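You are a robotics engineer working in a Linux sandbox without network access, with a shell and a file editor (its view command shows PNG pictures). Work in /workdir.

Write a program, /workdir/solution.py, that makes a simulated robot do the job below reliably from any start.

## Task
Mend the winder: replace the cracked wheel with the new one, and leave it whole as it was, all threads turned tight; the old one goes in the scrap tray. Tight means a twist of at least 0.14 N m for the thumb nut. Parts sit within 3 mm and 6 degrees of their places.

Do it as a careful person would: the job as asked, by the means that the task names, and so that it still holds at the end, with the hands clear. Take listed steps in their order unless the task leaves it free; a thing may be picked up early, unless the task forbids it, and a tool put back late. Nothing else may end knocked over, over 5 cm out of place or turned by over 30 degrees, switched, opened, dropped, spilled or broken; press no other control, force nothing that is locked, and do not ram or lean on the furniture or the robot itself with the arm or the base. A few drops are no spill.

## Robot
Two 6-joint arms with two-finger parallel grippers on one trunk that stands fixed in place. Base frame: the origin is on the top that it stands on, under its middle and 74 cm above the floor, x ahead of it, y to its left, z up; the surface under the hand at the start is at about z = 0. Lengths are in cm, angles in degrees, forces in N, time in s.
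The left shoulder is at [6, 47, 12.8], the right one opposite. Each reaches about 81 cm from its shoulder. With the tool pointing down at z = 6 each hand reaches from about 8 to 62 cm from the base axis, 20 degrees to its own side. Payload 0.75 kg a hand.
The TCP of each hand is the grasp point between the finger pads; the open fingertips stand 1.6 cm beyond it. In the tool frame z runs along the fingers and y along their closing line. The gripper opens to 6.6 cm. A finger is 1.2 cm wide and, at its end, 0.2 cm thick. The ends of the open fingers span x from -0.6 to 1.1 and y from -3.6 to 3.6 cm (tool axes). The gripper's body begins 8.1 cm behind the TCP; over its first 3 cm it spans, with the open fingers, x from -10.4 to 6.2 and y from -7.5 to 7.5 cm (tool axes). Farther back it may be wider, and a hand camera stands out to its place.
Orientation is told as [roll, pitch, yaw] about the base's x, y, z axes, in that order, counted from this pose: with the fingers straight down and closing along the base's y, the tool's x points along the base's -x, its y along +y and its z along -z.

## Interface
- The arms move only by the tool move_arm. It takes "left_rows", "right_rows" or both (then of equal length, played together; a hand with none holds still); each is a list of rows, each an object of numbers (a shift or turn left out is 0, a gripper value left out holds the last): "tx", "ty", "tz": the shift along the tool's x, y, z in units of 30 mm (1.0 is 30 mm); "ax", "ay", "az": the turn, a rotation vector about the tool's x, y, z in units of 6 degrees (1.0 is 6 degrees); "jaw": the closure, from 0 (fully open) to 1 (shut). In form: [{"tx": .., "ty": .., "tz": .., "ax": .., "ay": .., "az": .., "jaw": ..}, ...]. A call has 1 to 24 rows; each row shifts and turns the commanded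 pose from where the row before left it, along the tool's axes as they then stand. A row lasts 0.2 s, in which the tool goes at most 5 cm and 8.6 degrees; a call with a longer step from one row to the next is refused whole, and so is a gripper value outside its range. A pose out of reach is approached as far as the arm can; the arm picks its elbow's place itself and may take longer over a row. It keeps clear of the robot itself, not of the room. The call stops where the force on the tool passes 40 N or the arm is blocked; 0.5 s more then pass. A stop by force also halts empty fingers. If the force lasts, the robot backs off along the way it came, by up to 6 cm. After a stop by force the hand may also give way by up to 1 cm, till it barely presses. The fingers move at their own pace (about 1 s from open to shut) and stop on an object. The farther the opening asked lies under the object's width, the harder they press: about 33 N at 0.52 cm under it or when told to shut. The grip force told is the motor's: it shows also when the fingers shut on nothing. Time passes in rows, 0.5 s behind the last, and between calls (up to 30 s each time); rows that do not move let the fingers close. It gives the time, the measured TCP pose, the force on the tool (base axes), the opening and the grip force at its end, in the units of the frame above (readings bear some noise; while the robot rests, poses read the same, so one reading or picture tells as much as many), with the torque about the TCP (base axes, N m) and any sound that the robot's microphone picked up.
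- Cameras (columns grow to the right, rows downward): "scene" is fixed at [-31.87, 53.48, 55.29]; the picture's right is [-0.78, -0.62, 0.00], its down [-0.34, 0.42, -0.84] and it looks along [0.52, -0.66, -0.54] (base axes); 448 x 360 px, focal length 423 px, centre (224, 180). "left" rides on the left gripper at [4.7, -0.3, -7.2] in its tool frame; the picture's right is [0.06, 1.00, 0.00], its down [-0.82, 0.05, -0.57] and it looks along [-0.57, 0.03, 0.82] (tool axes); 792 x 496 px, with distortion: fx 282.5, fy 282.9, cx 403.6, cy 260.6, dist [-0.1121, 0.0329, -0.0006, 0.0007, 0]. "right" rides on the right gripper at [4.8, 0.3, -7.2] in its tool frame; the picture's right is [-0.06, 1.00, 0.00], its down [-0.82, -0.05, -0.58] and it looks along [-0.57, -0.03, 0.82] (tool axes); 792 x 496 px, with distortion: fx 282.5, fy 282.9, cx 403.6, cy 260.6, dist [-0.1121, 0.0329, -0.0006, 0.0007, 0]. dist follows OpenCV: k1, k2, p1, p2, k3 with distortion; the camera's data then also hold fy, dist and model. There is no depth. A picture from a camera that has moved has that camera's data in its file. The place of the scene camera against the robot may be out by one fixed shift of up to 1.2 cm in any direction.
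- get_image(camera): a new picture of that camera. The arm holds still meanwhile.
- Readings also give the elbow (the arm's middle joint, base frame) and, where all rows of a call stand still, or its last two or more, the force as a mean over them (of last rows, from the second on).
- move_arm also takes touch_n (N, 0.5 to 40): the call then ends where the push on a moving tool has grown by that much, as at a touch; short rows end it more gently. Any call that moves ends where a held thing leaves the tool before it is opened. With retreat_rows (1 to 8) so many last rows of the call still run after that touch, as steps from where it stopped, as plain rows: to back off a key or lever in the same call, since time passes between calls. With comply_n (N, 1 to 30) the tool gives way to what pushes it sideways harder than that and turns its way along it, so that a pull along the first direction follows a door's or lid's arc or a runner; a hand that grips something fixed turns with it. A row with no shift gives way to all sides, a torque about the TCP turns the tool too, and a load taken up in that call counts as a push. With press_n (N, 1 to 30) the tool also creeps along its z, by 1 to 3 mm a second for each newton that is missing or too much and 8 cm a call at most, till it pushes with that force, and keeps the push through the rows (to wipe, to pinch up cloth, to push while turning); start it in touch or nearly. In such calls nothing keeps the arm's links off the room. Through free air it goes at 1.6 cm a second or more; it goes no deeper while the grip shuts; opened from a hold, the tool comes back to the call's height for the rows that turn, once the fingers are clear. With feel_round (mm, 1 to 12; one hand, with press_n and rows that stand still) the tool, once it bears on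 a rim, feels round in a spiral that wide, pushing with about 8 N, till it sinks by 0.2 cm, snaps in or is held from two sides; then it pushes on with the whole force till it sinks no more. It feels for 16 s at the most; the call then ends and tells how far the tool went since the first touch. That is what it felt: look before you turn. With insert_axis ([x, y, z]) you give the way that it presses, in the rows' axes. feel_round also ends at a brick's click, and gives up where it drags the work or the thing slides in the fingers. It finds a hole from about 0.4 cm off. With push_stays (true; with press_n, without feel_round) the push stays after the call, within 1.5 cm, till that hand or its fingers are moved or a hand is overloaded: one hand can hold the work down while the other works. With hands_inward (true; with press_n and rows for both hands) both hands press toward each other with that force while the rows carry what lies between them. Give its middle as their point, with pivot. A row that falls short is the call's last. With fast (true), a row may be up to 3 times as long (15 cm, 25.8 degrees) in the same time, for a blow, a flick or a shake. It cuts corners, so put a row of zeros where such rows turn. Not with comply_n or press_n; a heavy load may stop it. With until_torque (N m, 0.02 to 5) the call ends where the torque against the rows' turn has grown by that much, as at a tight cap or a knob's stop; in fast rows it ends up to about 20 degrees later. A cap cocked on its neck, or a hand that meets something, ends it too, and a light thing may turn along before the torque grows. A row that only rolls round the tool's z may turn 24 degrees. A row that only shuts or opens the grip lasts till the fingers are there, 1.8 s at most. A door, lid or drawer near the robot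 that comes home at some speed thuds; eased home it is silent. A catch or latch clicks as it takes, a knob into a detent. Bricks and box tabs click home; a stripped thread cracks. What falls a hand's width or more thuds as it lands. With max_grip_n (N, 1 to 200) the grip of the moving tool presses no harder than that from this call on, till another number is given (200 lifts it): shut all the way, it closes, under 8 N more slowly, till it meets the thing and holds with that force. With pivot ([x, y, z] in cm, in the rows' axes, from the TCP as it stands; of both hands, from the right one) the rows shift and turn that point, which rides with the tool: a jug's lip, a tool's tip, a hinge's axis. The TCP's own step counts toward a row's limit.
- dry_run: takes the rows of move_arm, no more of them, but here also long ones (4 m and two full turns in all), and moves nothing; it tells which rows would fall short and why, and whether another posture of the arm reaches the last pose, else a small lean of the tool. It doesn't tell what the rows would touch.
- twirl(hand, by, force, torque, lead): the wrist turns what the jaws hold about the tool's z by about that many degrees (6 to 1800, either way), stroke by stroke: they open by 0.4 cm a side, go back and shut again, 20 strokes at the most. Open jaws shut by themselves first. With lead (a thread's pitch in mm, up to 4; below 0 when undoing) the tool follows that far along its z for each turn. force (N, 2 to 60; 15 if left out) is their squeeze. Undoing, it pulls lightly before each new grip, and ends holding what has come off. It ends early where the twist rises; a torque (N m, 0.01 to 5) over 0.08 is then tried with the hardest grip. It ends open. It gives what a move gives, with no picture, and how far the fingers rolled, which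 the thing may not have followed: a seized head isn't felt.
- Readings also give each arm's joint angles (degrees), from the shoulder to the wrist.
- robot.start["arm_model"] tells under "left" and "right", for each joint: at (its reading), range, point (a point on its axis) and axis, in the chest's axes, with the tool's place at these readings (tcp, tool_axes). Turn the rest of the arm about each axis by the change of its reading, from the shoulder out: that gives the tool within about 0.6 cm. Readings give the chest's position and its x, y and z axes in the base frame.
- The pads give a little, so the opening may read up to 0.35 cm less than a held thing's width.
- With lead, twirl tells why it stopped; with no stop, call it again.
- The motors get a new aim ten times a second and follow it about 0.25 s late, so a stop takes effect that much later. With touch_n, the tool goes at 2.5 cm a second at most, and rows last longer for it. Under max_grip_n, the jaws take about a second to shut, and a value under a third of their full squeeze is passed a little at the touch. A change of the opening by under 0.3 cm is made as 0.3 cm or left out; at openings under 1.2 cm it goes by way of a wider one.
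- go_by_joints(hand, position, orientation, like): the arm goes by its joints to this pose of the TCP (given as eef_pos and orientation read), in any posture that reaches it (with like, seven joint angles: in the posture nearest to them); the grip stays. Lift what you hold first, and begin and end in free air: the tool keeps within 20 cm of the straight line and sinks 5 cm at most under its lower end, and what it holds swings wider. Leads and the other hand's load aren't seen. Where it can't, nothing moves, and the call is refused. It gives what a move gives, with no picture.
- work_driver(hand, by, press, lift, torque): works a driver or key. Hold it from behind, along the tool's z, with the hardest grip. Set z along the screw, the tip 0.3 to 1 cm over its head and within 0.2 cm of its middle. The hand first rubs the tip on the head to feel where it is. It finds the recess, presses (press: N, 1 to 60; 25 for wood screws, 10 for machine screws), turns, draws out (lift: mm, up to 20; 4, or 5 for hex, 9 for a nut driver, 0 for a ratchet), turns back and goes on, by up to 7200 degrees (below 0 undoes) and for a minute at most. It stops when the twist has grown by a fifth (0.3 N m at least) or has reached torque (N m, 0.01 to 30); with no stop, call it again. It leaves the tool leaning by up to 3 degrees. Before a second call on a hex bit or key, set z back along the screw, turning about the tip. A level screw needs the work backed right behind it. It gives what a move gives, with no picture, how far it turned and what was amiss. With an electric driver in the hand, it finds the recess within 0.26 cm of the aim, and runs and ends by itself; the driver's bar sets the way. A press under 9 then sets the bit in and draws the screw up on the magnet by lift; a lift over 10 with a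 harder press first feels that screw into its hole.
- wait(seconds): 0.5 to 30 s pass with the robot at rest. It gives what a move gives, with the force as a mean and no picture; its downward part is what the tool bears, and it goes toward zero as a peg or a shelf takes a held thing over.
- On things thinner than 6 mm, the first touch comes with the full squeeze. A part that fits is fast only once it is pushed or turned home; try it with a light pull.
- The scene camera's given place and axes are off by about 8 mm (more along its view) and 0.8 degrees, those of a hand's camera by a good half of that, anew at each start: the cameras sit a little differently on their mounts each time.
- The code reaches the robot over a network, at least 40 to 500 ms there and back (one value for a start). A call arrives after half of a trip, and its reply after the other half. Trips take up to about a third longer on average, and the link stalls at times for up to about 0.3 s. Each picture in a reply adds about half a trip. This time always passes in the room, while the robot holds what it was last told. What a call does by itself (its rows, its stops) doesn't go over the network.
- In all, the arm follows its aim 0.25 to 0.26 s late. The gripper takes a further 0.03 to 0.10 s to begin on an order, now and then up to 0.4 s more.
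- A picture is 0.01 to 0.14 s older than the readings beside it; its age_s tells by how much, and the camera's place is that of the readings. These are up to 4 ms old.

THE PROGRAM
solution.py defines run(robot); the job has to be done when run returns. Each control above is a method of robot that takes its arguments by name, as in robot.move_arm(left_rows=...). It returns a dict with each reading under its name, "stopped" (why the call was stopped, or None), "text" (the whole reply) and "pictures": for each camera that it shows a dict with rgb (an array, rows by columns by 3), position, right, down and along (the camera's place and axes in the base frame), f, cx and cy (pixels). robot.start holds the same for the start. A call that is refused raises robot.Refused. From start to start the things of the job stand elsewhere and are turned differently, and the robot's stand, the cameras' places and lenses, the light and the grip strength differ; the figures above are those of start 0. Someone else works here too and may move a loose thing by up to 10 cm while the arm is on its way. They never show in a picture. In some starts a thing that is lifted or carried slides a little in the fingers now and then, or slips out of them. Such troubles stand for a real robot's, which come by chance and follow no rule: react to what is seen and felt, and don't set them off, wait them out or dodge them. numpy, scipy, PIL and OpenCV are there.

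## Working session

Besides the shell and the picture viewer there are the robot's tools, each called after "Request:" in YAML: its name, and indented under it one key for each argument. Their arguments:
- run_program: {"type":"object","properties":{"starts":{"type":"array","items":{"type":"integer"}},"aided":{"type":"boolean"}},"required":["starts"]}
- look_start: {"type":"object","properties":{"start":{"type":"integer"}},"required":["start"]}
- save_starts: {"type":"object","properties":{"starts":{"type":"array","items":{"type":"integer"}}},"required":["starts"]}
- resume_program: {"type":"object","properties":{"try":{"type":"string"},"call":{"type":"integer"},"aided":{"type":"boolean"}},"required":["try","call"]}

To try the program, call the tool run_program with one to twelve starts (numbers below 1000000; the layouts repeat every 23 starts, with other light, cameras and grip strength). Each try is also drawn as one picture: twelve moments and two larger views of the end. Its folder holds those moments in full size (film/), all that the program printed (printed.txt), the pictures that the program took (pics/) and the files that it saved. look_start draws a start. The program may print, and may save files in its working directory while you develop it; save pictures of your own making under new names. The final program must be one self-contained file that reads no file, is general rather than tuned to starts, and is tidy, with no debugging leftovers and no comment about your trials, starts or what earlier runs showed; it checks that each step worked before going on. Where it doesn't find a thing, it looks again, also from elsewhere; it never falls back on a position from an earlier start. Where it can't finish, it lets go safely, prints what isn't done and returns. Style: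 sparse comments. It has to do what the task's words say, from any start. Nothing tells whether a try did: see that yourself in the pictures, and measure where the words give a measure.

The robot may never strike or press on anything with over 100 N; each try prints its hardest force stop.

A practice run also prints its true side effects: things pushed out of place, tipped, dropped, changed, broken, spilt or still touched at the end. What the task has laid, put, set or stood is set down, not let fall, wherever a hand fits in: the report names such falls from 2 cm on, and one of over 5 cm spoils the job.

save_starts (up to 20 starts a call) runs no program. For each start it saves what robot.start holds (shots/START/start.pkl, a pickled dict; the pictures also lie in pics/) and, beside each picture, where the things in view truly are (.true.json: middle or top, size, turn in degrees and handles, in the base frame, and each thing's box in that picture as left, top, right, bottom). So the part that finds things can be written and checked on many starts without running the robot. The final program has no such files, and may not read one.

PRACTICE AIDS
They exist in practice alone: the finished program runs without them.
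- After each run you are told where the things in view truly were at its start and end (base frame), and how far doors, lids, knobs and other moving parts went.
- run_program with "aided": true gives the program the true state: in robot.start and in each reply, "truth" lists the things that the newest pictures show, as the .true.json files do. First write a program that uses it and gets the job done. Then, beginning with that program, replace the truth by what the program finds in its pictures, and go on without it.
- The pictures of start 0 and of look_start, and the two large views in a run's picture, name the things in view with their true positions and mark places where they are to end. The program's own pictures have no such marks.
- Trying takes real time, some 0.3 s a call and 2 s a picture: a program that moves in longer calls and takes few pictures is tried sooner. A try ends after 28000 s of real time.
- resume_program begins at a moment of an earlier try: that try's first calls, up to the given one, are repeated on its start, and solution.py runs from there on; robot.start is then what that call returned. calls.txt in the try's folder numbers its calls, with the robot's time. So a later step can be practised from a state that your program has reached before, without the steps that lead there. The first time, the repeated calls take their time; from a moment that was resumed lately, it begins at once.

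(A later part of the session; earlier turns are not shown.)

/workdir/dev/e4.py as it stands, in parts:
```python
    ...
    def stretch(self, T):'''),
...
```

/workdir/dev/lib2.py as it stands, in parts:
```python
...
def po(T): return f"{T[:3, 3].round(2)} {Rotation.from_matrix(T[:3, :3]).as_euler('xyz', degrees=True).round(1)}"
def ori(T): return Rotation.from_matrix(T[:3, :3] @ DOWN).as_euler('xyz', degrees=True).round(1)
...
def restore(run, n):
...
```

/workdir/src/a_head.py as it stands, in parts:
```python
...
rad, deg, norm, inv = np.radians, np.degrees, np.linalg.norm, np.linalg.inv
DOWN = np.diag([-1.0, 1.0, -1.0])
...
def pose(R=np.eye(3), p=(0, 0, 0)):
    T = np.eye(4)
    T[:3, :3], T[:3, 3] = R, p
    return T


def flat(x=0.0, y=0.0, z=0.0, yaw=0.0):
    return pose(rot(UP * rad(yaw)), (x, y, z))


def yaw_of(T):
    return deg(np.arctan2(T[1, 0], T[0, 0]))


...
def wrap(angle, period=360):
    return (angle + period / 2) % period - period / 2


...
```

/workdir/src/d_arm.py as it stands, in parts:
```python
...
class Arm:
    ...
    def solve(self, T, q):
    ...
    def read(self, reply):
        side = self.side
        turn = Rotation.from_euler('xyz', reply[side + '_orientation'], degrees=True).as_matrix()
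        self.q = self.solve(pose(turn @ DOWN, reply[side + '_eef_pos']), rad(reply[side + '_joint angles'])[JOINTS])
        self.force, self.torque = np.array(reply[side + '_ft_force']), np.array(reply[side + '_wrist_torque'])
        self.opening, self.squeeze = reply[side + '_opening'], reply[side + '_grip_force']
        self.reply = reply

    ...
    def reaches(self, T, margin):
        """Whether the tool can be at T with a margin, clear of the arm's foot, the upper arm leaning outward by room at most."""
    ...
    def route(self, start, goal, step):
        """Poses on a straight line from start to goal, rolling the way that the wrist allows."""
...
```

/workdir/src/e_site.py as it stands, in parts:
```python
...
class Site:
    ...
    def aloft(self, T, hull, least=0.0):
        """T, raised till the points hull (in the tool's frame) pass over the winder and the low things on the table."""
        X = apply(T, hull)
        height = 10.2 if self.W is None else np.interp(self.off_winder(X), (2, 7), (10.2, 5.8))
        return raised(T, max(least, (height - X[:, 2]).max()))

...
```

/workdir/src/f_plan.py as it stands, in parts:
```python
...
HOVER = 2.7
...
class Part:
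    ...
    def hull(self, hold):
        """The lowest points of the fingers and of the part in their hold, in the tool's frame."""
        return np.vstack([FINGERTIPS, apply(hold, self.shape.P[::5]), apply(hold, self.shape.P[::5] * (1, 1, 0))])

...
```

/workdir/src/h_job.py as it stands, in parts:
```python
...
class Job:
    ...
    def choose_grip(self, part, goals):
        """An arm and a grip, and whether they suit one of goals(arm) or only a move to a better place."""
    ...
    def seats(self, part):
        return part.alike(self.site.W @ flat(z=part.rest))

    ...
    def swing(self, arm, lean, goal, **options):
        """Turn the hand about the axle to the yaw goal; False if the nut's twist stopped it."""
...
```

```bash
cd /workdir; cat src/b_edges.py; cat dev/hook.py dev/lib2.py dev/flip.py dev/drop.py
```

```text
# ---------------------------------------------------------------- edge models

# Expected change of log colour on crossing an edge outward; ANY takes either sign.
ANY = (0.0, 0.0, 0.0)
GREEN = (0.9, -0.9, 0.0)
YELLOW = (-0.7, 0.0, 0.7)
RED = (-0.8, 0.8, 0.0)
DARK = (0.33, 0.33, 0.33)
LIGHT = (-0.33, -0.33, -0.33)


def circle(r, x=0.0, y=0.0, n=40):
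    a = (np.arange(n) + 0.5) * 2 * np.pi / n
    out = np.c_[np.cos(a), np.sin(a)]
    return out * r + (x, y), out


def segment(a, b, n):
    a, b = np.array(a, float), np.array(b, float)
    d = (b - a) / norm(b - a)
    return a + np.outer((np.arange(n) + 0.5) / n, b - a), np.tile([d[1], -d[0]], (n, 1))


def rectangle(x0, x1, y0, y1, r=0.0, counts=(20, 20)):
    parts = [segment((x0 + r, y0), (x1 - r, y0), counts[0]), segment((x1, y0 + r), (x1, y1 - r), counts[1]),
             segment((x1 - r, y1), (x0 + r, y1), counts[0]), segment((x0, y1 - r), (x0, y0 + r), counts[1])]
    if r:
        pts, out = circle(r, n=16)
        parts.append((pts + np.where(out > 0, (x1 - r, y1 - r), (x0 + r, y0 + r)), out))
    return np.vstack([p[0] for p in parts]), np.vstack([p[1] for p in parts])


def arc(outline, keep):
    return outline[0][keep(outline[1])], outline[1][keep(outline[1])]


class Shape:
    """Sampled edges of a rigid thing, and the simple solids with which it hides edges."""

    def __init__(self, *stack):
        self.P, self.out, self.along, self.colour = (np.zeros((0, 3)) for _ in range(4))
        self.side, self.skin, self.tint, self.leeway = np.zeros(0), np.zeros((0, 3)), (0, 0), 0
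        self.cylinders, self.boxes = [], []
        for shape, z in stack:
            self.add(shape.P + UP * z, shape.out, shape.along, shape.colour, shape.side)
            self.boxes += [np.add(box, UP * z) for box in shape.boxes]
            self.cylinders += [np.add(cylinder, (0, 0, 0, z, z)) for cylinder in shape.cylinders]

    def add(self, P, out, along, colour, side=0):
        self.P, self.side = np.vstack([self.P, P]), np.r_[self.side, np.broadcast_to(side, len(P))]
        self.out = np.vstack([self.out, np.broadcast_to(out, P.shape)])
        self.along = np.vstack([self.along, np.broadcast_to(along, P.shape)])
        self.colour = np.vstack([self.colour, np.broadcast_to(colour, P.shape)])

    def line(self, a, b, n, out, colour):
        self.add(np.linspace(a, b, n), out, np.subtract(b, a) / norm(np.subtract(b, a)), colour)

    def edge(self, outline, z, colour=ANY, side=0):
        """side 1 or -1 keeps the edge only where its outward wall faces the camera, or faces away."""
        pts, out = outline
        out = np.c_[out, np.zeros(len(out))]
        self.add(np.c_[pts, np.full(len(pts), z)], out, np.cross(UP, out), colour, side)

    def silhouette(self, outline, z0, z1, colour=ANY):
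        self.edge(outline, z0, colour, 1)
        self.edge(outline, z1, colour, -1)

    def paint(self, points, z, tint, leeway):
        """Points on the top, and the chroma that they show."""
        self.skin, self.tint, self.leeway = np.c_[points, np.full(len(points), z)], tint, leeway

    def hides(self, eye, X):
        """Which points X are hidden from eye; both in the shape's frame."""
        d = eye - X
        length = norm(d, axis=1)
        d = d / length[:, None]
        d = np.where(abs(d) < 1e-9, 1e-9, d)
        hidden = np.zeros(len(X), bool)
        for lo, hi in self.boxes:
            a, b = (lo - X) / d, (hi - X) / d
            enter, leave = np.minimum(a, b).max(1), np.maximum(a, b).min(1)
            hidden |= np.minimum(leave, length) > np.maximum(enter, 0.25)
        for x, y, r, z0, z1 in self.cylinders:
            q = X[:, :2] - (x, y)
            a, b = (d[:, :2] ** 2).sum(1), (q * d[:, :2]).sum(1)
            root = b * b - a * ((q * q).sum(1) - r * r)
            s = np.sqrt(np.maximum(root, 0))
            u, v = (z0 - X[:, 2]) / d[:, 2], (z1 - X[:, 2]) / d[:, 2]
            enter, leave = np.maximum((-b - s) / a, np.minimum(u, v)), np.minimum((-b + s) / a, np.maximum(u, v))
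            hidden |= (root > 0) & (np.minimum(leave, length) > np.maximum(enter, 0.25))
        return hidden


class View:
    """One picture, with the camera's pose C in the frame that its things are placed in."""

    def __init__(self, pic, C=None):
        self.rgb = np.ascontiguousarray(pic['rgb'])
        self.img = cv2.GaussianBlur(self.rgb.astype(np.float32), (0, 0), 0.7)
        self.height, self.width = self.rgb.shape[:2]
        self.f = np.array([pic['f'], pic.get('fy', pic['f'])], float)
        self.centre = np.array([pic['cx'], pic['cy']], float)
        self.dist = np.array(pic.get('dist', np.zeros(5)), float)
        given = pose(Rotation.from_matrix(np.c_[pic['right'], pic['down'], pic['along']]).as_matrix(), pic['position'])
        self.C = given if C is None else C
        self.mask = np.zeros((self.height, self.width), np.uint8)

    def project(self, X):
        Y = (X - self.C[:3, 3]) @ self.C[:3, :3]
        depth = np.maximum(Y[..., 2], 0.2)
        x, y = np.clip(Y[..., 0] / depth, -2.5, 2.5), np.clip(Y[..., 1] / depth, -2.5, 2.5)
        k1, k2, p1, p2, k3 = self.dist
        r = x * x + y * y
        s = 1 + r * (k1 + r * (k2 + r * k3))
        uv = np.stack([x * s + 2 * p1 * x * y + p2 * (r + 2 * x * x), y * s + p1 * (r + 2 * y * y) + 2 * p2 * x * y], -1)
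        return uv * self.f + self.centre

    def sample(self, image, uv, border=cv2.BORDER_REPLICATE):
        uv = uv.astype(np.float32)
        return cv2.remap(image, uv[..., 0], uv[..., 1], cv2.INTER_LINEAR, borderMode=border)

    def clear(self, uv, margin=3):
        ok = ((uv >= margin) & (uv < (self.width - 1 - margin, self.height - 1 - margin))).all(-1)
        ij = np.where(ok[..., None], uv, 0).round().astype(int)
        return ok & (self.mask[ij[..., 1], ij[..., 0]] == 0)

    def tints(self):
        """Chroma, which shadows hardly change, and the sharpness of the changes in brightness."""
        log = np.log(cv2.GaussianBlur(self.img, (0, 0), 1.5) + 5)
        slopes = [cv2.Sobel(log.mean(2), -1, *d, scale=1 / 8) for d in ((0, 1), (1, 0))]
        return log[..., :2] - log[..., 1:], np.hypot(*slopes)

    def exposed(self, X, others):
        ok = self.clear(self.project(X))
        for other, T in others:
            ok &= ~other.hides(apply(inv(T), self.C[:3, 3]), apply(inv(T), X))
        return ok

    def visible(self, shape, T, others=()):
        facing = ((apply(inv(T), self.C[:3, 3]) - shape.P) * shape.out).sum(1)
        return np.flatnonzero((shape.side * facing >= 0) & self.exposed(apply(T, shape.P), [(shape, T), *others]))

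    def off_colour(self, shape, T, others=()):
        if not shape.leeway:
            return False
        X = apply(T, shape.skin)
        rgb = self.sample(self.img, self.project(X)[None])[0]
        log = np.log(rgb[self.exposed(X, others) & (rgb.max(1) < 235)] + 5)
        return len(log) > 2 and norm(np.median(log[:, :2] - log[:, 1:], 0) - shape.tint) > shape.leeway

    def normals(self, shape, T, index):
        P = shape.P[index]
        uv = self.project(apply(T, P))
        t = self.project(apply(T, P + 0.02 * shape.along[index])) - uv
        o = self.project(apply(T, P + 0.02 * shape.out[index])) - uv
        n = np.c_[t[:, 1], -t[:, 0]] / (norm(t, axis=1)[:, None] + 1e-9)
        return uv, n * np.where((n * o).sum(1) < 0, -1, 1)[:, None]

    def profiles(self, uv, n, colour, reach):
        """Edge strength and colour slope along each normal, at whole pixels from -reach to reach."""
        steps = np.arange(-reach - 3, reach + 4)
        line = uv[:, None] + n[:, None] * steps[None, :, None]
        t = np.c_[-n[:, 1], n[:, 0]][:, None]
        prof = sum(self.sample(self.img, line + k * t) for k in (-1.5, 0, 1.5)) / 3
        slope = (prof[:, 4:-2] - prof[:, 2:-4]) / 2
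        level = (prof[:, :-6] + prof[:, 1:-5] + prof[:, 5:-1] + prof[:, 6:]) / 4 + 10
        g = slope / level
        signed = (g * colour[:, None]).sum(2)
        strength = np.where(colour.any(1)[:, None], signed, norm(g, axis=2) * 0.58)
        return np.maximum(strength, 0), slope

    def find_edges(self, uv, n, colour, reach):
        """Offset of the likeliest edge along each normal, and a weight from 0 to 1."""
        strength, slope = self.profiles(uv, n, colour, reach + 1)
        steps = np.arange(-reach, reach + 1)
        mid = strength[:, 1:-1]
        peak = (mid >= strength[:, :-2]) & (mid >= strength[:, 2:])
        score = peak * mid / (mid + 0.06) * np.exp(-(steps / (reach + 0.5)) ** 2)
        k, rows = score.argmax(1) + 1, np.arange(len(uv))
        a, b, c = ((slope[rows, k + j] * slope[rows, k]).sum(1) for j in (-1, 0, 1))
        fine = np.clip((c - a) / (2 * np.maximum(2 * b - a - c, 1e-6)), -0.8, 0.8)
        weight = np.clip((strength[rows, k] - 0.012) / 0.035, 0, 1) * (score.max(1) > 0)
        return k - reach - 1 + fine, weight


class Fit:
    """A fitted pose T; support is the share of visible edge samples that found their edge."""

    def __init__(self, T, support=0.0, count=0, cov=np.eye(6)):
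        self.T, self.support, self.count, self.cov = T, support, count, cov
        self.merit = support * count


def swivel(lever):
    """Turns a small motion about a point at lever from a pose into the motion of that pose."""
    A = np.eye(6)
    A[:3, 3:] = np.cross(lever, np.eye(3)).T
    return A


def spread(shift, turn, lever=(0, 0, 0)):
    """Covariance of a pose that may be shifted (cm), and turned (degrees) about a point at lever from it."""
    A = swivel(lever) * np.r_[np.broadcast_to(shift, 3), rad(np.broadcast_to(turn, 3))]
    return A @ A.T


def fit_shape(view, shape, T, cov, others=(), reaches=(8, 5, 3, 2, 2), anchor=None):
    """Fit the shape's pose to the picture's edges, from T on; cov is how far it may lie from anchor."""
    anchor, prior = T if anchor is None else anchor, inv(cov)
    for reach in reaches:
        index = view.visible(shape, T, others)
        if len(index) < 8:
            return Fit(T)
        uv, n = view.normals(shape, T, index)
        offset, weight = view.find_edges(uv, n, shape.colour[index], reach)
        P, goal = shape.P[index], uv + n * offset[:, None]

        def misses(U):
            return ((view.project(apply(U, P)) - goal) * n).sum(1)

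        J = np.stack([(misses(nudge(T, e * 1e-4)) - misses(T)) / 1e-4 for e in np.eye(6)], 1)
        for scale in (0.6, 0.4, 0.3):
            r = misses(T)
            w = 0.5 * weight / (1 + (r / (scale * reach)) ** 2) ** 2 / max(1, reach / 3) ** 2
            H = J.T @ (J * w[:, None]) + prior
            T = nudge(T, -np.linalg.solve(H, J.T @ (w * r) + prior @ diff(anchor, T)))
    good = weight * (abs(misses(T)) < 1.1)
    return Fit(T, good.mean(), good.sum(), inv(H))


def best_fit(view, shape, guesses, cov, others=(), jitter=0.3):
    """The best fit from several guesses, tried again from around itself in case it has caught a wrong edge."""
    fits = [(fit_shape(view, shape, T, cov, others, reaches), T)
            for T in guesses for reaches in ((12, 9, 6, 4, 3, 2), (5, 4, 3, 2))]
    best, anchor = max(fits, key=lambda f: f[0].merit)
    for _ in range(2):
        around = [shifted(best.T, d * jitter) for d in np.r_[np.eye(3), -np.eye(3), np.zeros((1, 3))]]
        again = max((fit_shape(view, shape, T, cov, others, anchor=anchor) for T in around), key=lambda f: f.merit)
        best, gain = max(best, again, key=lambda f: f.merit), again.merit - best.merit
        if gain < 0.05 * best.merit:
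            break
    return best


def candidates(view, shape, centre, radius, attitudes, cell, count):
    """Likeliest poses of the shape in these attitudes near centre, from the picture laid flat at each edge's height."""
    middle = np.r_[(shape.P.min(0) + shape.P.max(0))[:2] / 2, 0]
    half, pad = int(radius / cell), int(norm(shape.P - middle, axis=1).max() / cell) + 2
    steps = np.arange(-half - pad, half + pad + 1) * cell
    grid = np.stack(np.meshgrid(centre[0] + steps, centre[1] + steps, [0.0], indexing='ij'), -1)[:, :, 0]
    pixels = cell * view.f[0] / view.C[2, 3]
    picture = np.log(cv2.GaussianBlur(view.img, (0, 0), 0.3 * pixels) + 10)
    slopes, maps = {}, {}

    def edge_map(level, direction, colour):
        if level not in slopes:
            uv = view.project(grid + UP * level * cell)
            laid = view.sample(picture, uv)
            seen = cv2.erode(view.clear(uv).astype(np.uint8), np.ones((3, 3), np.uint8))[..., None]
            slopes[level] = [cv2.Sobel(laid, -1, *d, scale=1 / 4) * seen for d in ((0, 1), (1, 0))]
        if (level, direction, colour) not in maps:
            c, s = np.float32([np.cos(direction * np.pi / 8), np.sin(direction * np.pi / 8)])
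            gx, gy = slopes[level]
            across, along = c * gx + s * gy, c * gy - s * gx
            if any(colour):
                across, along = across @ np.float32(colour), along @ np.float32(colour)
            else:
                across, along = norm(across, axis=2) * 0.58, norm(along, axis=2) * 0.58
            strength = np.maximum(across - abs(along) - 0.02, 0)
            maps[level, direction, colour] = cv2.blur(cv2.dilate(strength / (strength + 0.1), np.ones((2, 2))), (2, 2), anchor=(0, 0))
        return maps[level, direction, colour]

    size, found = 2 * half + 1, []
    for A in attitudes:
        A = shifted(A, -A[:3, :3] @ middle * (1, 1, 0))
        cells, out = (apply(A, shape.P) / cell).round().astype(int), np.cross(shape.along @ A[:3, :3].T, UP)
        out *= np.sign((out * (shape.out @ A[:3, :3].T)).sum(1))[:, None]
        directions = (np.arctan2(out[:, 1], out[:, 0]) * 8 / np.pi).round().astype(int) % 16
        score = np.zeros((size, size), np.float32)
        for (i, j, level), direction, colour in zip(cells + (pad, pad, 0), directions, shape.colour):
            score += edge_map(level, direction, tuple(colour))[i:i + size, j:j + size]
        for _ in range(count):
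            i, j = np.unravel_index(score.argmax(), score.shape)
            found.append((score[i, j], shifted(A, grid[i + pad, j + pad])))
            score[max(i - 4, 0):i + 5, max(j - 4, 0):j + 5] = 0
    best, P = [], shape.P[::9]
    for _, T in sorted(found, key=lambda f: -f[0]):
        if len(best) < count and all(norm(apply(T, P) - apply(U, P), axis=1).max() > 4 * cell for U in best):
            best.append(T)
    return best


# ---- dev hooks
import pickle as _pk, time as _time
_LOG = open('log.txt', 'w')
np.set_printoptions(suppress=True, linewidth=220, precision=2)
def log(*a): print(*a, file=_LOG, flush=True)
_N = [0]; _TR = {}; _T = [0]; _DEPTH = [0]
def _ori(T): return Rotation.from_matrix(T[:3, :3] @ DOWN).as_euler('xyz', degrees=True).round(1)
def _po(T): return f"{T[:3, 3].round(2)} {Rotation.from_matrix(T[:3, :3]).as_euler('xyz', degrees=True).round(1)}"
def _notes(r): return [l for l in r['text'].split('\n') if l and not l.startswith(('left_', 'right_', 'chest', 't:')) and 'joints allow' not in l]
_read = Arm.read
def _rd(s, r):
    _read(s, r); _T[0] = r['t']
    log(f"      [{r['t']:.0f}] {s.side[0]}", s.T[:3, 3].round(2), _ori(s.T), 'F', s.force, 'Mz', s.torque[2], 'op', s.opening, s.squeeze, (r['stopped'] or '')[:70], *([n[:90] for n in _notes(r) if not r['stopped']] if r['t'] else []))
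Arm.read = _rd
def _look(s):
    r = s.robot.get_image(camera=s.side); pic = r['pictures'][s.side]
    view = View(pic, s.T @ s.mount); mask_fingers(view, s.T, s.opening); _N[0] += 1; view.arm, view.q = s, s.q
    _TR.clear(); _TR.update({t['name']: t for t in r.get('truth') or [] if 'centre' in t})
    j = _JOB[0]
    _pk.dump(dict(pic=pic, T=s.T, mount=s.mount, opening=s.opening, q=s.q, offset=s.offset, side=s.side, truth=r.get('truth'), t=s.reply['t'],
                  W=j.site.W, bare=j.site.bare, leaflet=j.site.leaflet, cov=j.site.cov, wood={a.side: w for a, w in j.site.wood.items()}, arms=[(a.q, a.offset, a.mount, a.room) for a in j.arms], seen=[p.name for p in j.eyes.things if p.seen], held=s.held and s.held.name, hold=s.hold, mounted={p.name: T for p, T in j.eyes.mounted.items()}, parts={p.name: p.T for p in j.eyes.things}), open(f'v{_N[0]:03d}.pkl', 'wb'))
    log('    look', _N[0], s.side); view.n = _N[0]
    return view
Arm.look = _look
_JOB = [None]; _init = Job.__init__
def _in(s, robot): _JOB[0] = s; _init(s, robot)
Job.__init__ = _in
_bf = best_fit; _LAST = [None]
def best_fit(*a, **k):
    f = _bf(*a, **k); _LAST[0] = f; _FITS.append(f'{f.support:.2f}/{f.count:.0f}'); return f
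_FITS = []
def _true(name):
    t = _TR.get(name)
    if not t: return None
    if name == 'bobbin winder': return flat(*t['centre'][:2], 0, t['yaw']) @ flat(-3)
    T = flat(*t['centre'][:2], t['foot_top_z'][0], t['yaw'])
    return T @ flat(.55) if name == 'crank' else T
def _tr(name):
    T, W = _true(name), _true('bobbin winder')
    if T is None: return ''
    if W is not None and apart(T, W) < 3: T = inv(W) @ T; return f"TRUEw {T[:3, 3].round(2)} yaw {yaw_of(T):.0f} tilt {_TR[name]['tilt']}"
    return f"TRUE {T[:3, 3].round(2)} yaw {yaw_of(T):.0f} tilt {_TR[name]['tilt']}"
def _rel(j, T):
    L = inv(j.site.W) @ T
    return 'w' + _po(L) if norm(L[:2, 3]) < 3 else _po(T)
def _wrap(cls, name, after=None, level=1):
    f = getattr(cls, name)
    def g(s, *a, **k):
        args = ' '.join(getattr(x, 'name', None) or getattr(x, 'side', None) or (f'{x:.1f}' if isinstance(x, (int, float)) else '') for x in a)
        if not after: log(' ' * level + f'{name.upper()} {args} t={_T[0]:.0f}')
        del _FITS[:]
        try: r = f(s, *a, **k)
        except Miss as e:
            if not hasattr(e, 'told'): e.told = 1; log('!! MISS in', name, ':', e, *_FITS)
            raise
        if after: log(' ' * level + name, args, *_FITS, after(s, r, *a))
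        return r
    setattr(cls, name, g)
for _n in 'survey find find_winder take_off throw_out put_on screw_on inspect let_go recover'.split(): _wrap(Job, _n, level=0)
for _n in 'turn_over close_in take carry set_down mount offer release'.split(): _wrap(Job, _n)
_wrap(Job, 'stroke', lambda s, r, arm, lean, start, *a: f'done {r} turned {arm.heading(arm.T, arm.T[:3, :3]) - start:.0f} Mz {arm.torque[2]}', 2)
_wrap(Job, 'lower', lambda s, r, arm, T, *a: f'touched {r} dz {arm.T[2, 3] - T[2, 3]:.2f} ' + (_rel(s, arm.T @ arm.hold) if arm.held else ''), 2)
_wrap(Eyes, 'winder', lambda s, r, v: f"{r} {s.site.W is not None and np.r_[s.site.W[:2, 3], yaw_of(s.site.W)].round(2)} {deg(v.arm.offset).round(1)} " + (f"TRUE {_true('bobbin winder')[:2, 3].round(2)} {_TR['bobbin winder']['yaw']}" if 'bobbin winder' in _TR else ''), 3)
for _n in ('refit', 'search'): _wrap(Eyes, _n, lambda s, r, v, p, *a: f"{r} {_rel(s, p.T) if r else ''} {_tr(p.name)}", 3)
_wrap(Eyes, 'in_hand', lambda s, r, v: f"hold {v.arm.hold[:3, 3].round(2)} {_ori(v.arm.hold)} at {_rel(s, v.arm.T @ v.arm.hold)} {_tr(v.arm.held.name)}", 3)
_pg, _ps = plan_grip, plan_strokes
def plan_grip(site, part, T, *a):
    t = _time.process_time(); arm, G = _pg(site, part, T, *a); log('  plan', part.name, part.handle.point, arm and (arm.side, _ori(T @ G)), f'{_time.process_time() - t:.1f}s'); return arm, G
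def plan_strokes(site, nut):
    t = _time.process_time(); r = _ps(site, nut); log('  strokes', r[0].side, np.round(r[1:]), f'{_time.process_time() - t:.1f}s'); return r
_fl = Site.find_leaflet
def _fl2(s, views):
    r = _fl(s, views); log('  leaflet', round(r, 2), s.leaflet is not None and _po(s.leaflet), 'rooms', [float(a.room) for a in s.arms]); _pk.dump(s.bare, open('bare.pkl', 'wb'))
Site.find_leaflet = _fl2
_wrap(Job, 'comes_up', lambda s, r, arm, drag: f'{r} drag {drag}', 2)
exec(open('/workdir/dev/lib.py').read())
import time, json
class Rb: pass
def arms_for(st):
    r = Rb(); r.start = pickle.load(open(f'/workdir/shots/{st % 23}/start.pkl', 'rb')); return [Arm(r, 'left'), Arm(r, 'right')]
def ldv(run, n):
    d = pickle.load(open(f'/workdir/runs/{run}/v{n:03d}.pkl', 'rb'))
    v = View(d['pic'], d['T'] @ d['mount']); mask_fingers(v, d['T'], d['opening']); return d, v
def po(T): return f"{T[:3, 3].round(2)} {Rotation.from_matrix(T[:3, :3]).as_euler('xyz', degrees=True).round(1)}"
def ori(T): return Rotation.from_matrix(T[:3, :3] @ DOWN).as_euler('xyz', degrees=True).round(1)
def last(run): return len(glob.glob(f'/workdir/runs/{run}/v*.pkl'))
def restore(run, n):
    st = int(run.split('start')[1]); r = Rb(); r.start = pickle.load(open(f'/workdir/shots/{st % 23}/start.pkl', 'rb')); j = Job(r)
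    d, v = ldv(run, n); s = j.site; s.W, s.leaflet = d['W'], d.get('leaflet'); s.bare = d['bare'] if 'bare' in d else pickle.load(open(f'/workdir/runs/{run}/bare.pkl', 'rb'))
    if 'cov' in d: s.cov = d['cov']
    for a, x in zip(j.arms, d.get('arms', [])): a.q, a.offset, a.mount, a.room = x; s.last[a] = a.q; s.wood[a] = d['wood'].get(a.side)
    a = j.arms[d['side'] == 'right']; a.q, a.offset, a.mount, a.opening = d['q'], d['offset'], d['mount'], d['opening']; v.arm, v.q = a, a.q
    j.eyes.mounted.clear()
    for p in j.eyes.things:
        p.T = d['parts'][p.name]; p.seen = p.name in d['seen'] if 'seen' in d else p.T is not None and p.name != d['held']
        if p.name in d['mounted']: j.eyes.mounted[p] = d['mounted'][p.name]
        if p.name == d['held']: a.held, a.hold = p, d['hold']
    if s.W is not None: s.chart(j.eyes.outlines())
    return j, v, d


# ---- dev: leave the nut upside down after taking it off
_to = Job.take_off; _FL = [0]
def _take_off(s, part):
    if part is s.nut and part in s.eyes.mounted and not _FL[0]:
        arm = s.unscrew(); _FL[0] = 1; s.turn_over(arm); return
    _to(s, part)
Job.take_off = _take_off


# ---- dev: deliberate drops, to practise the recovery
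_rng = np.random.default_rng(); _CD = [None]; _DROPS = Counter()
_take0, _send0 = Job.take, Arm.send
def _take(s, arm, part, at):
    _CD[0] = int(_rng.integers(4, 20)) if _rng.random() < .55 and _DROPS[part.name] < 2 else None
    return _take0(s, arm, part, at)
def _send(s, rows, **o):
    if not s.held or _CD[0] is None or 'tx' not in rows[0]: return _send0(s, rows, **o)
    if 'touch_n' in o: _CD[0] = None; return _send0(s, rows, **o)
    if _CD[0] >= len(rows): _CD[0] -= len(rows); return _send0(s, rows, **o)
    k, _CD[0] = _CD[0], None; _DROPS[s.held.name] += 1
    rows = [dict(r) for r in rows[:k + 2]]; rows[k]['jaw'] = float(max(0, 1 - (s.opening + .5) / OPEN))
    log('  DROP', s.held.name); _send0(s, rows, **o); _send0(s, [dict(jaw=1.0)])
    return True
Job.take, Arm.send = _take, _send
def _screw(s, nut):
    log('SKIP screw'); s.tight = True
Job.screw_on = _screw
TRIES = 9
```

```bash
cd /workdir; cat dev/lg.sh; grep -n '!! MISS' runs/031_start149/log.txt | head -12 | cut -c1-220; n=$(grep -n '!! MISS' runs/031_start149/log.txt | sed -n 2p | cut -d: -f1); sed -n "$((n-14)),$((n+6))p" runs/031_start149/log.txt | cut -c1-230; grep leaflet runs/031_start149/log.txt | head -2
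```

```text
#!/bin/bash
# lg.sh RUN FROM_REGEX [N] : condensed log;  ALL=1 keeps the per-call lines
f=/workdir/runs/$1/log.txt
if [ -n "$ALL" ]; then awk -v p="$2" '$0~p{f=1} f' $f | grep -v "^    look"; else awk -v p="$2" '$0~p{f=1} f' $f | grep -v "^      \[" | grep -v "^    look"; fi | sed -E 's/  +/ /g; s/\[ /[/g; s/ \]/]/g' | cut -c1-${W:-170} | head -${3:-60}
290:!! MISS in turn_over : the nut has moved 0.93/54
411:!! MISS in close_in : the right arm was stopped: stopped in row 5 (right hand): the arm was blocked (upper arm on something outside); the commanded pose is now the measured one
418:!! MISS in close_in : the right arm was stopped: stopped in row 2 (right hand): the arm was blocked (upper arm on something outside); the commanded pose is now the measured one
425:!! MISS in close_in : the right arm was stopped: stopped in row 2 (right hand): the arm was blocked (upper arm on something outside); the commanded pose is now the measured one
432:!! MISS in close_in : the right arm was stopped: stopped in row 2 (right hand): the arm was blocked (upper arm on something outside); the commanded pose is now the measured one
439:!! MISS in close_in : the right arm was stopped: stopped in row 2 (right hand): the arm was blocked (upper arm on something outside); the commanded pose is now the measured one
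446:!! MISS in close_in : the right arm was stopped: stopped in row 2 (right hand): the arm was blocked (upper arm on something outside); the commanded pose is now the measured one
453:!! MISS in close_in : the right arm was stopped: stopped in row 2 (right hand): the arm was blocked (upper arm on something outside); the commanded pose is now the measured one
 SET_DOWN left  t=432
      [433] l [16.73 24.22  7.91] [ 0.1 12.4 -0.3] F [-0.5 -0.2  1.3] Mz 0.07 op 2.75 22.6 
      [436] l [16.71 23.95  4.12] [ 0.  12.2  0.6] F [ 1.1 -2.3  2.3] Mz -0.02 op 2.75 22.2 stopped in row 12 (left hand): the force on the tool changed by as muc
  lower left  4.6 6.0 touched True dz 1.52 [16.13 23.94  0.42] [ -0.5  -0.1 -89.4]
 RELEASE left t=436
      [437] l [16.69 23.98  4.13] [ 0.1 12.3  0.6] F [-1.5  1.8  0.7] Mz 0.03 op 4.85 0.1 
      [439] l [16.73 24.04  7.59] [ 0.3 12.2  0.3] F [-0.8 -0.2 -5.4] Mz -0.06 op 4.85 0.0 
    look 50 left
   refit  cracked wheel 0.93/168 True [16.13 23.96  0.49] [  0.    0.  -89.4] TRUE [16.2 24.5  0.4] yaw -89 tilt 0
PUT_ON new wheel t=439
  plan new wheel [0.  0.  2.1] ('right', array([-4.2,  2.4, -0.4])) 0.5s
 CLOSE_IN right new wheel  t=439
      [442] l [26.95 35.28 23.57] [-0.  10.9  0.1] F [-5.   1.7 -3.1] Mz 0.07 op 4.85 0.1 
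      [443] r [ 19.34 -37.14  18.67] [-2.  11.1 -2.8] F [3.4 1.6 2.6] Mz 0.08 op 6.6 0.1 stopped in row 5 (right hand): the arm was blocked (upper arm on somet
!! MISS in close_in : the right arm was stopped: stopped in row 5 (right hand): the arm was blocked (upper arm on something outside); the commanded pose is now the measured one
RECOVER  t=443
      [444] r [ 19.32 -37.13  18.62] [-2.1 11.1 -3. ] F [3.5 2.  3.4] Mz 0.09 op 6.6 0.0  hardest press of base, trunk or arm so far: 133 N stops so far: 1
PUT_ON new wheel t=444
  plan new wheel [0.  0.  2.1] ('right', array([-4.2,  2.4, -0.4])) 0.5s
 CLOSE_IN right new wheel  t=444
      [445] r [ 18.92 -38.04  17.44] [-4.5 11.6 -3.4] F [ 2.1 -2.  -3.7] Mz 0.04 op 6.6 0.0 stopped in row 2 (right hand): the arm was blocked (upper arm on somet
  leaflet 0.73 [38.73 -5.    0.  ] [  0.   0. -93.] rooms [9.0, 5.0]
```

```bash
cd /workdir; cat > /tmp/a.py <<'E'
exec(open('/workdir/dev/lib2.py').read())
j,v,d=restore('031_start149',50)
a=j.arms[1]; s=j.site
print(po(a.T),deg(a.offset).round(1), po(j.new.T), po(s.W))
arm,G,_=j.choose_grip(j.new, lambda arm: j.seats(j.new))
goal=s.aloft(j.new.T@flat(z=HOVER)@G, arm.hull())
print(po(goal))
for T in [s.aloft(T,arm.hull()) for T in [a.T]+a.route(a.T,goal,3.5)]:
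    sw=a.swing(T); roll=wrap(deg(sw)+a.sign*yaw_of(T@pose(DOWN))); q=a.solve(T,np.r_[sw,rad([0,80,0,100,roll])])
    print(T[:3,3].round(1),ori(T),a.reaches(T,.3),round(a.stretch(T),1),round(deg(sw),1),round(-30*np.sin(q[1])*np.sin(q[0]),2))
E
python3 /tmp/a.py; sed -n 412,430p runs/031_start149/log.txt | cut -c1-160
```

```text
[ 26.7  -35.5   23.83] [ 178.8  -10.1 -177.7] [ 1.7 -0.1  0.7 -4.1 -0.1 -4.3] [ 12.61 -21.03   0.49] [-4.2 -6.6  0.2] [14.73  3.24  0.  ] [  0.    0.  -86.7]
[ 12.33 -20.56   7.73] [-175.8   -2.4  179.6]
[ 26.7 -35.5  23.8] [ 1.2 10.1  2.3] True 40.7 24.9 3.78
[ 24.9 -33.6  21.8] [0.5 9.1 1.9] False 38.6 31.1 5.05
[ 23.1 -31.8  19.8] [-0.2  8.2  1.6] False 36.8 37.7 6.22
[ 21.3 -29.9  17.8] [-0.9  7.2  1.2] False 35.2 44.4 7.08
[ 19.5 -28.   15.8] [-1.6  6.3  0.9] False 33.9 51.3 7.47
[ 17.7 -26.2  13.8] [-2.3  5.3  0.5] False 33.0 57.9 7.25
[ 15.9 -24.3  11.8] [-2.9  4.4  0.2] False 32.4 64.3 6.34
[ 14.1 -22.4   9.7] [-3.6  3.4 -0.1] True 32.2 70.2 4.78
[ 12.3 -20.6   7.7] [-4.2  2.4 -0.4] True 32.4 75.5 2.65
RECOVER  t=443
      [444] r [ 19.32 -37.13  18.62] [-2.1 11.1 -3. ] F [3.5 2.  3.4] Mz 0.09 op 6.6 0.0  hardest press of base, trunk or arm so far: 133 N stops so far: 1
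PUT_ON new wheel t=444
  plan new wheel [0.  0.  2.1] ('right', array([-4.2,  2.4, -0.4])) 0.5s
 CLOSE_IN right new wheel  t=444
      [445] r [ 18.92 -38.04  17.44] [-4.5 11.6 -3.4] F [ 2.1 -2.  -3.7] Mz 0.04 op 6.6 0.0 stopped in row 2 (right hand): the arm was blocked (upper arm on som
!! MISS in close_in : the right arm was stopped: stopped in row 2 (right hand): the arm was blocked (upper arm on something outside); the commanded pose is now 
RECOVER  t=445
      [446] r [ 18.74 -37.53  17.65] [-3.3 12.3 -4.6] F [-3.  -1.7 -4.4] Mz 0.06 op 6.6 0.1  the right upper arm leant on something, up to 18 N hardest press of
PUT_ON new wheel t=446
  plan new wheel [0.  0.  2.1] ('right', array([-4.2,  2.4, -0.4])) 0.6s
 CLOSE_IN right new wheel  t=446
      [448] r [ 18.34 -37.73  17.03] [-4.1 13.1 -6.1] F [-1.5 -1.6 -4.7] Mz 0.05 op 6.6 0.0 stopped in row 2 (right hand): the arm was blocked (upper arm on som
!! MISS in close_in : the right arm was stopped: stopped in row 2 (right hand): the arm was blocked (upper arm on something outside); the commanded pose is now 
RECOVER  t=448
      [449] r [ 18.3  -37.65  17.07] [-3.9 13.1 -6.2] F [-2.  -1.2 -4.7] Mz 0.06 op 6.6 0.1  the right upper arm leant on something, up to 9 N hardest press of 
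PUT_ON new wheel t=449
  plan new wheel [0.  0.  2.1] ('right', array([-4.2,  2.4, -0.4])) 0.7s
 CLOSE_IN right new wheel  t=449
```

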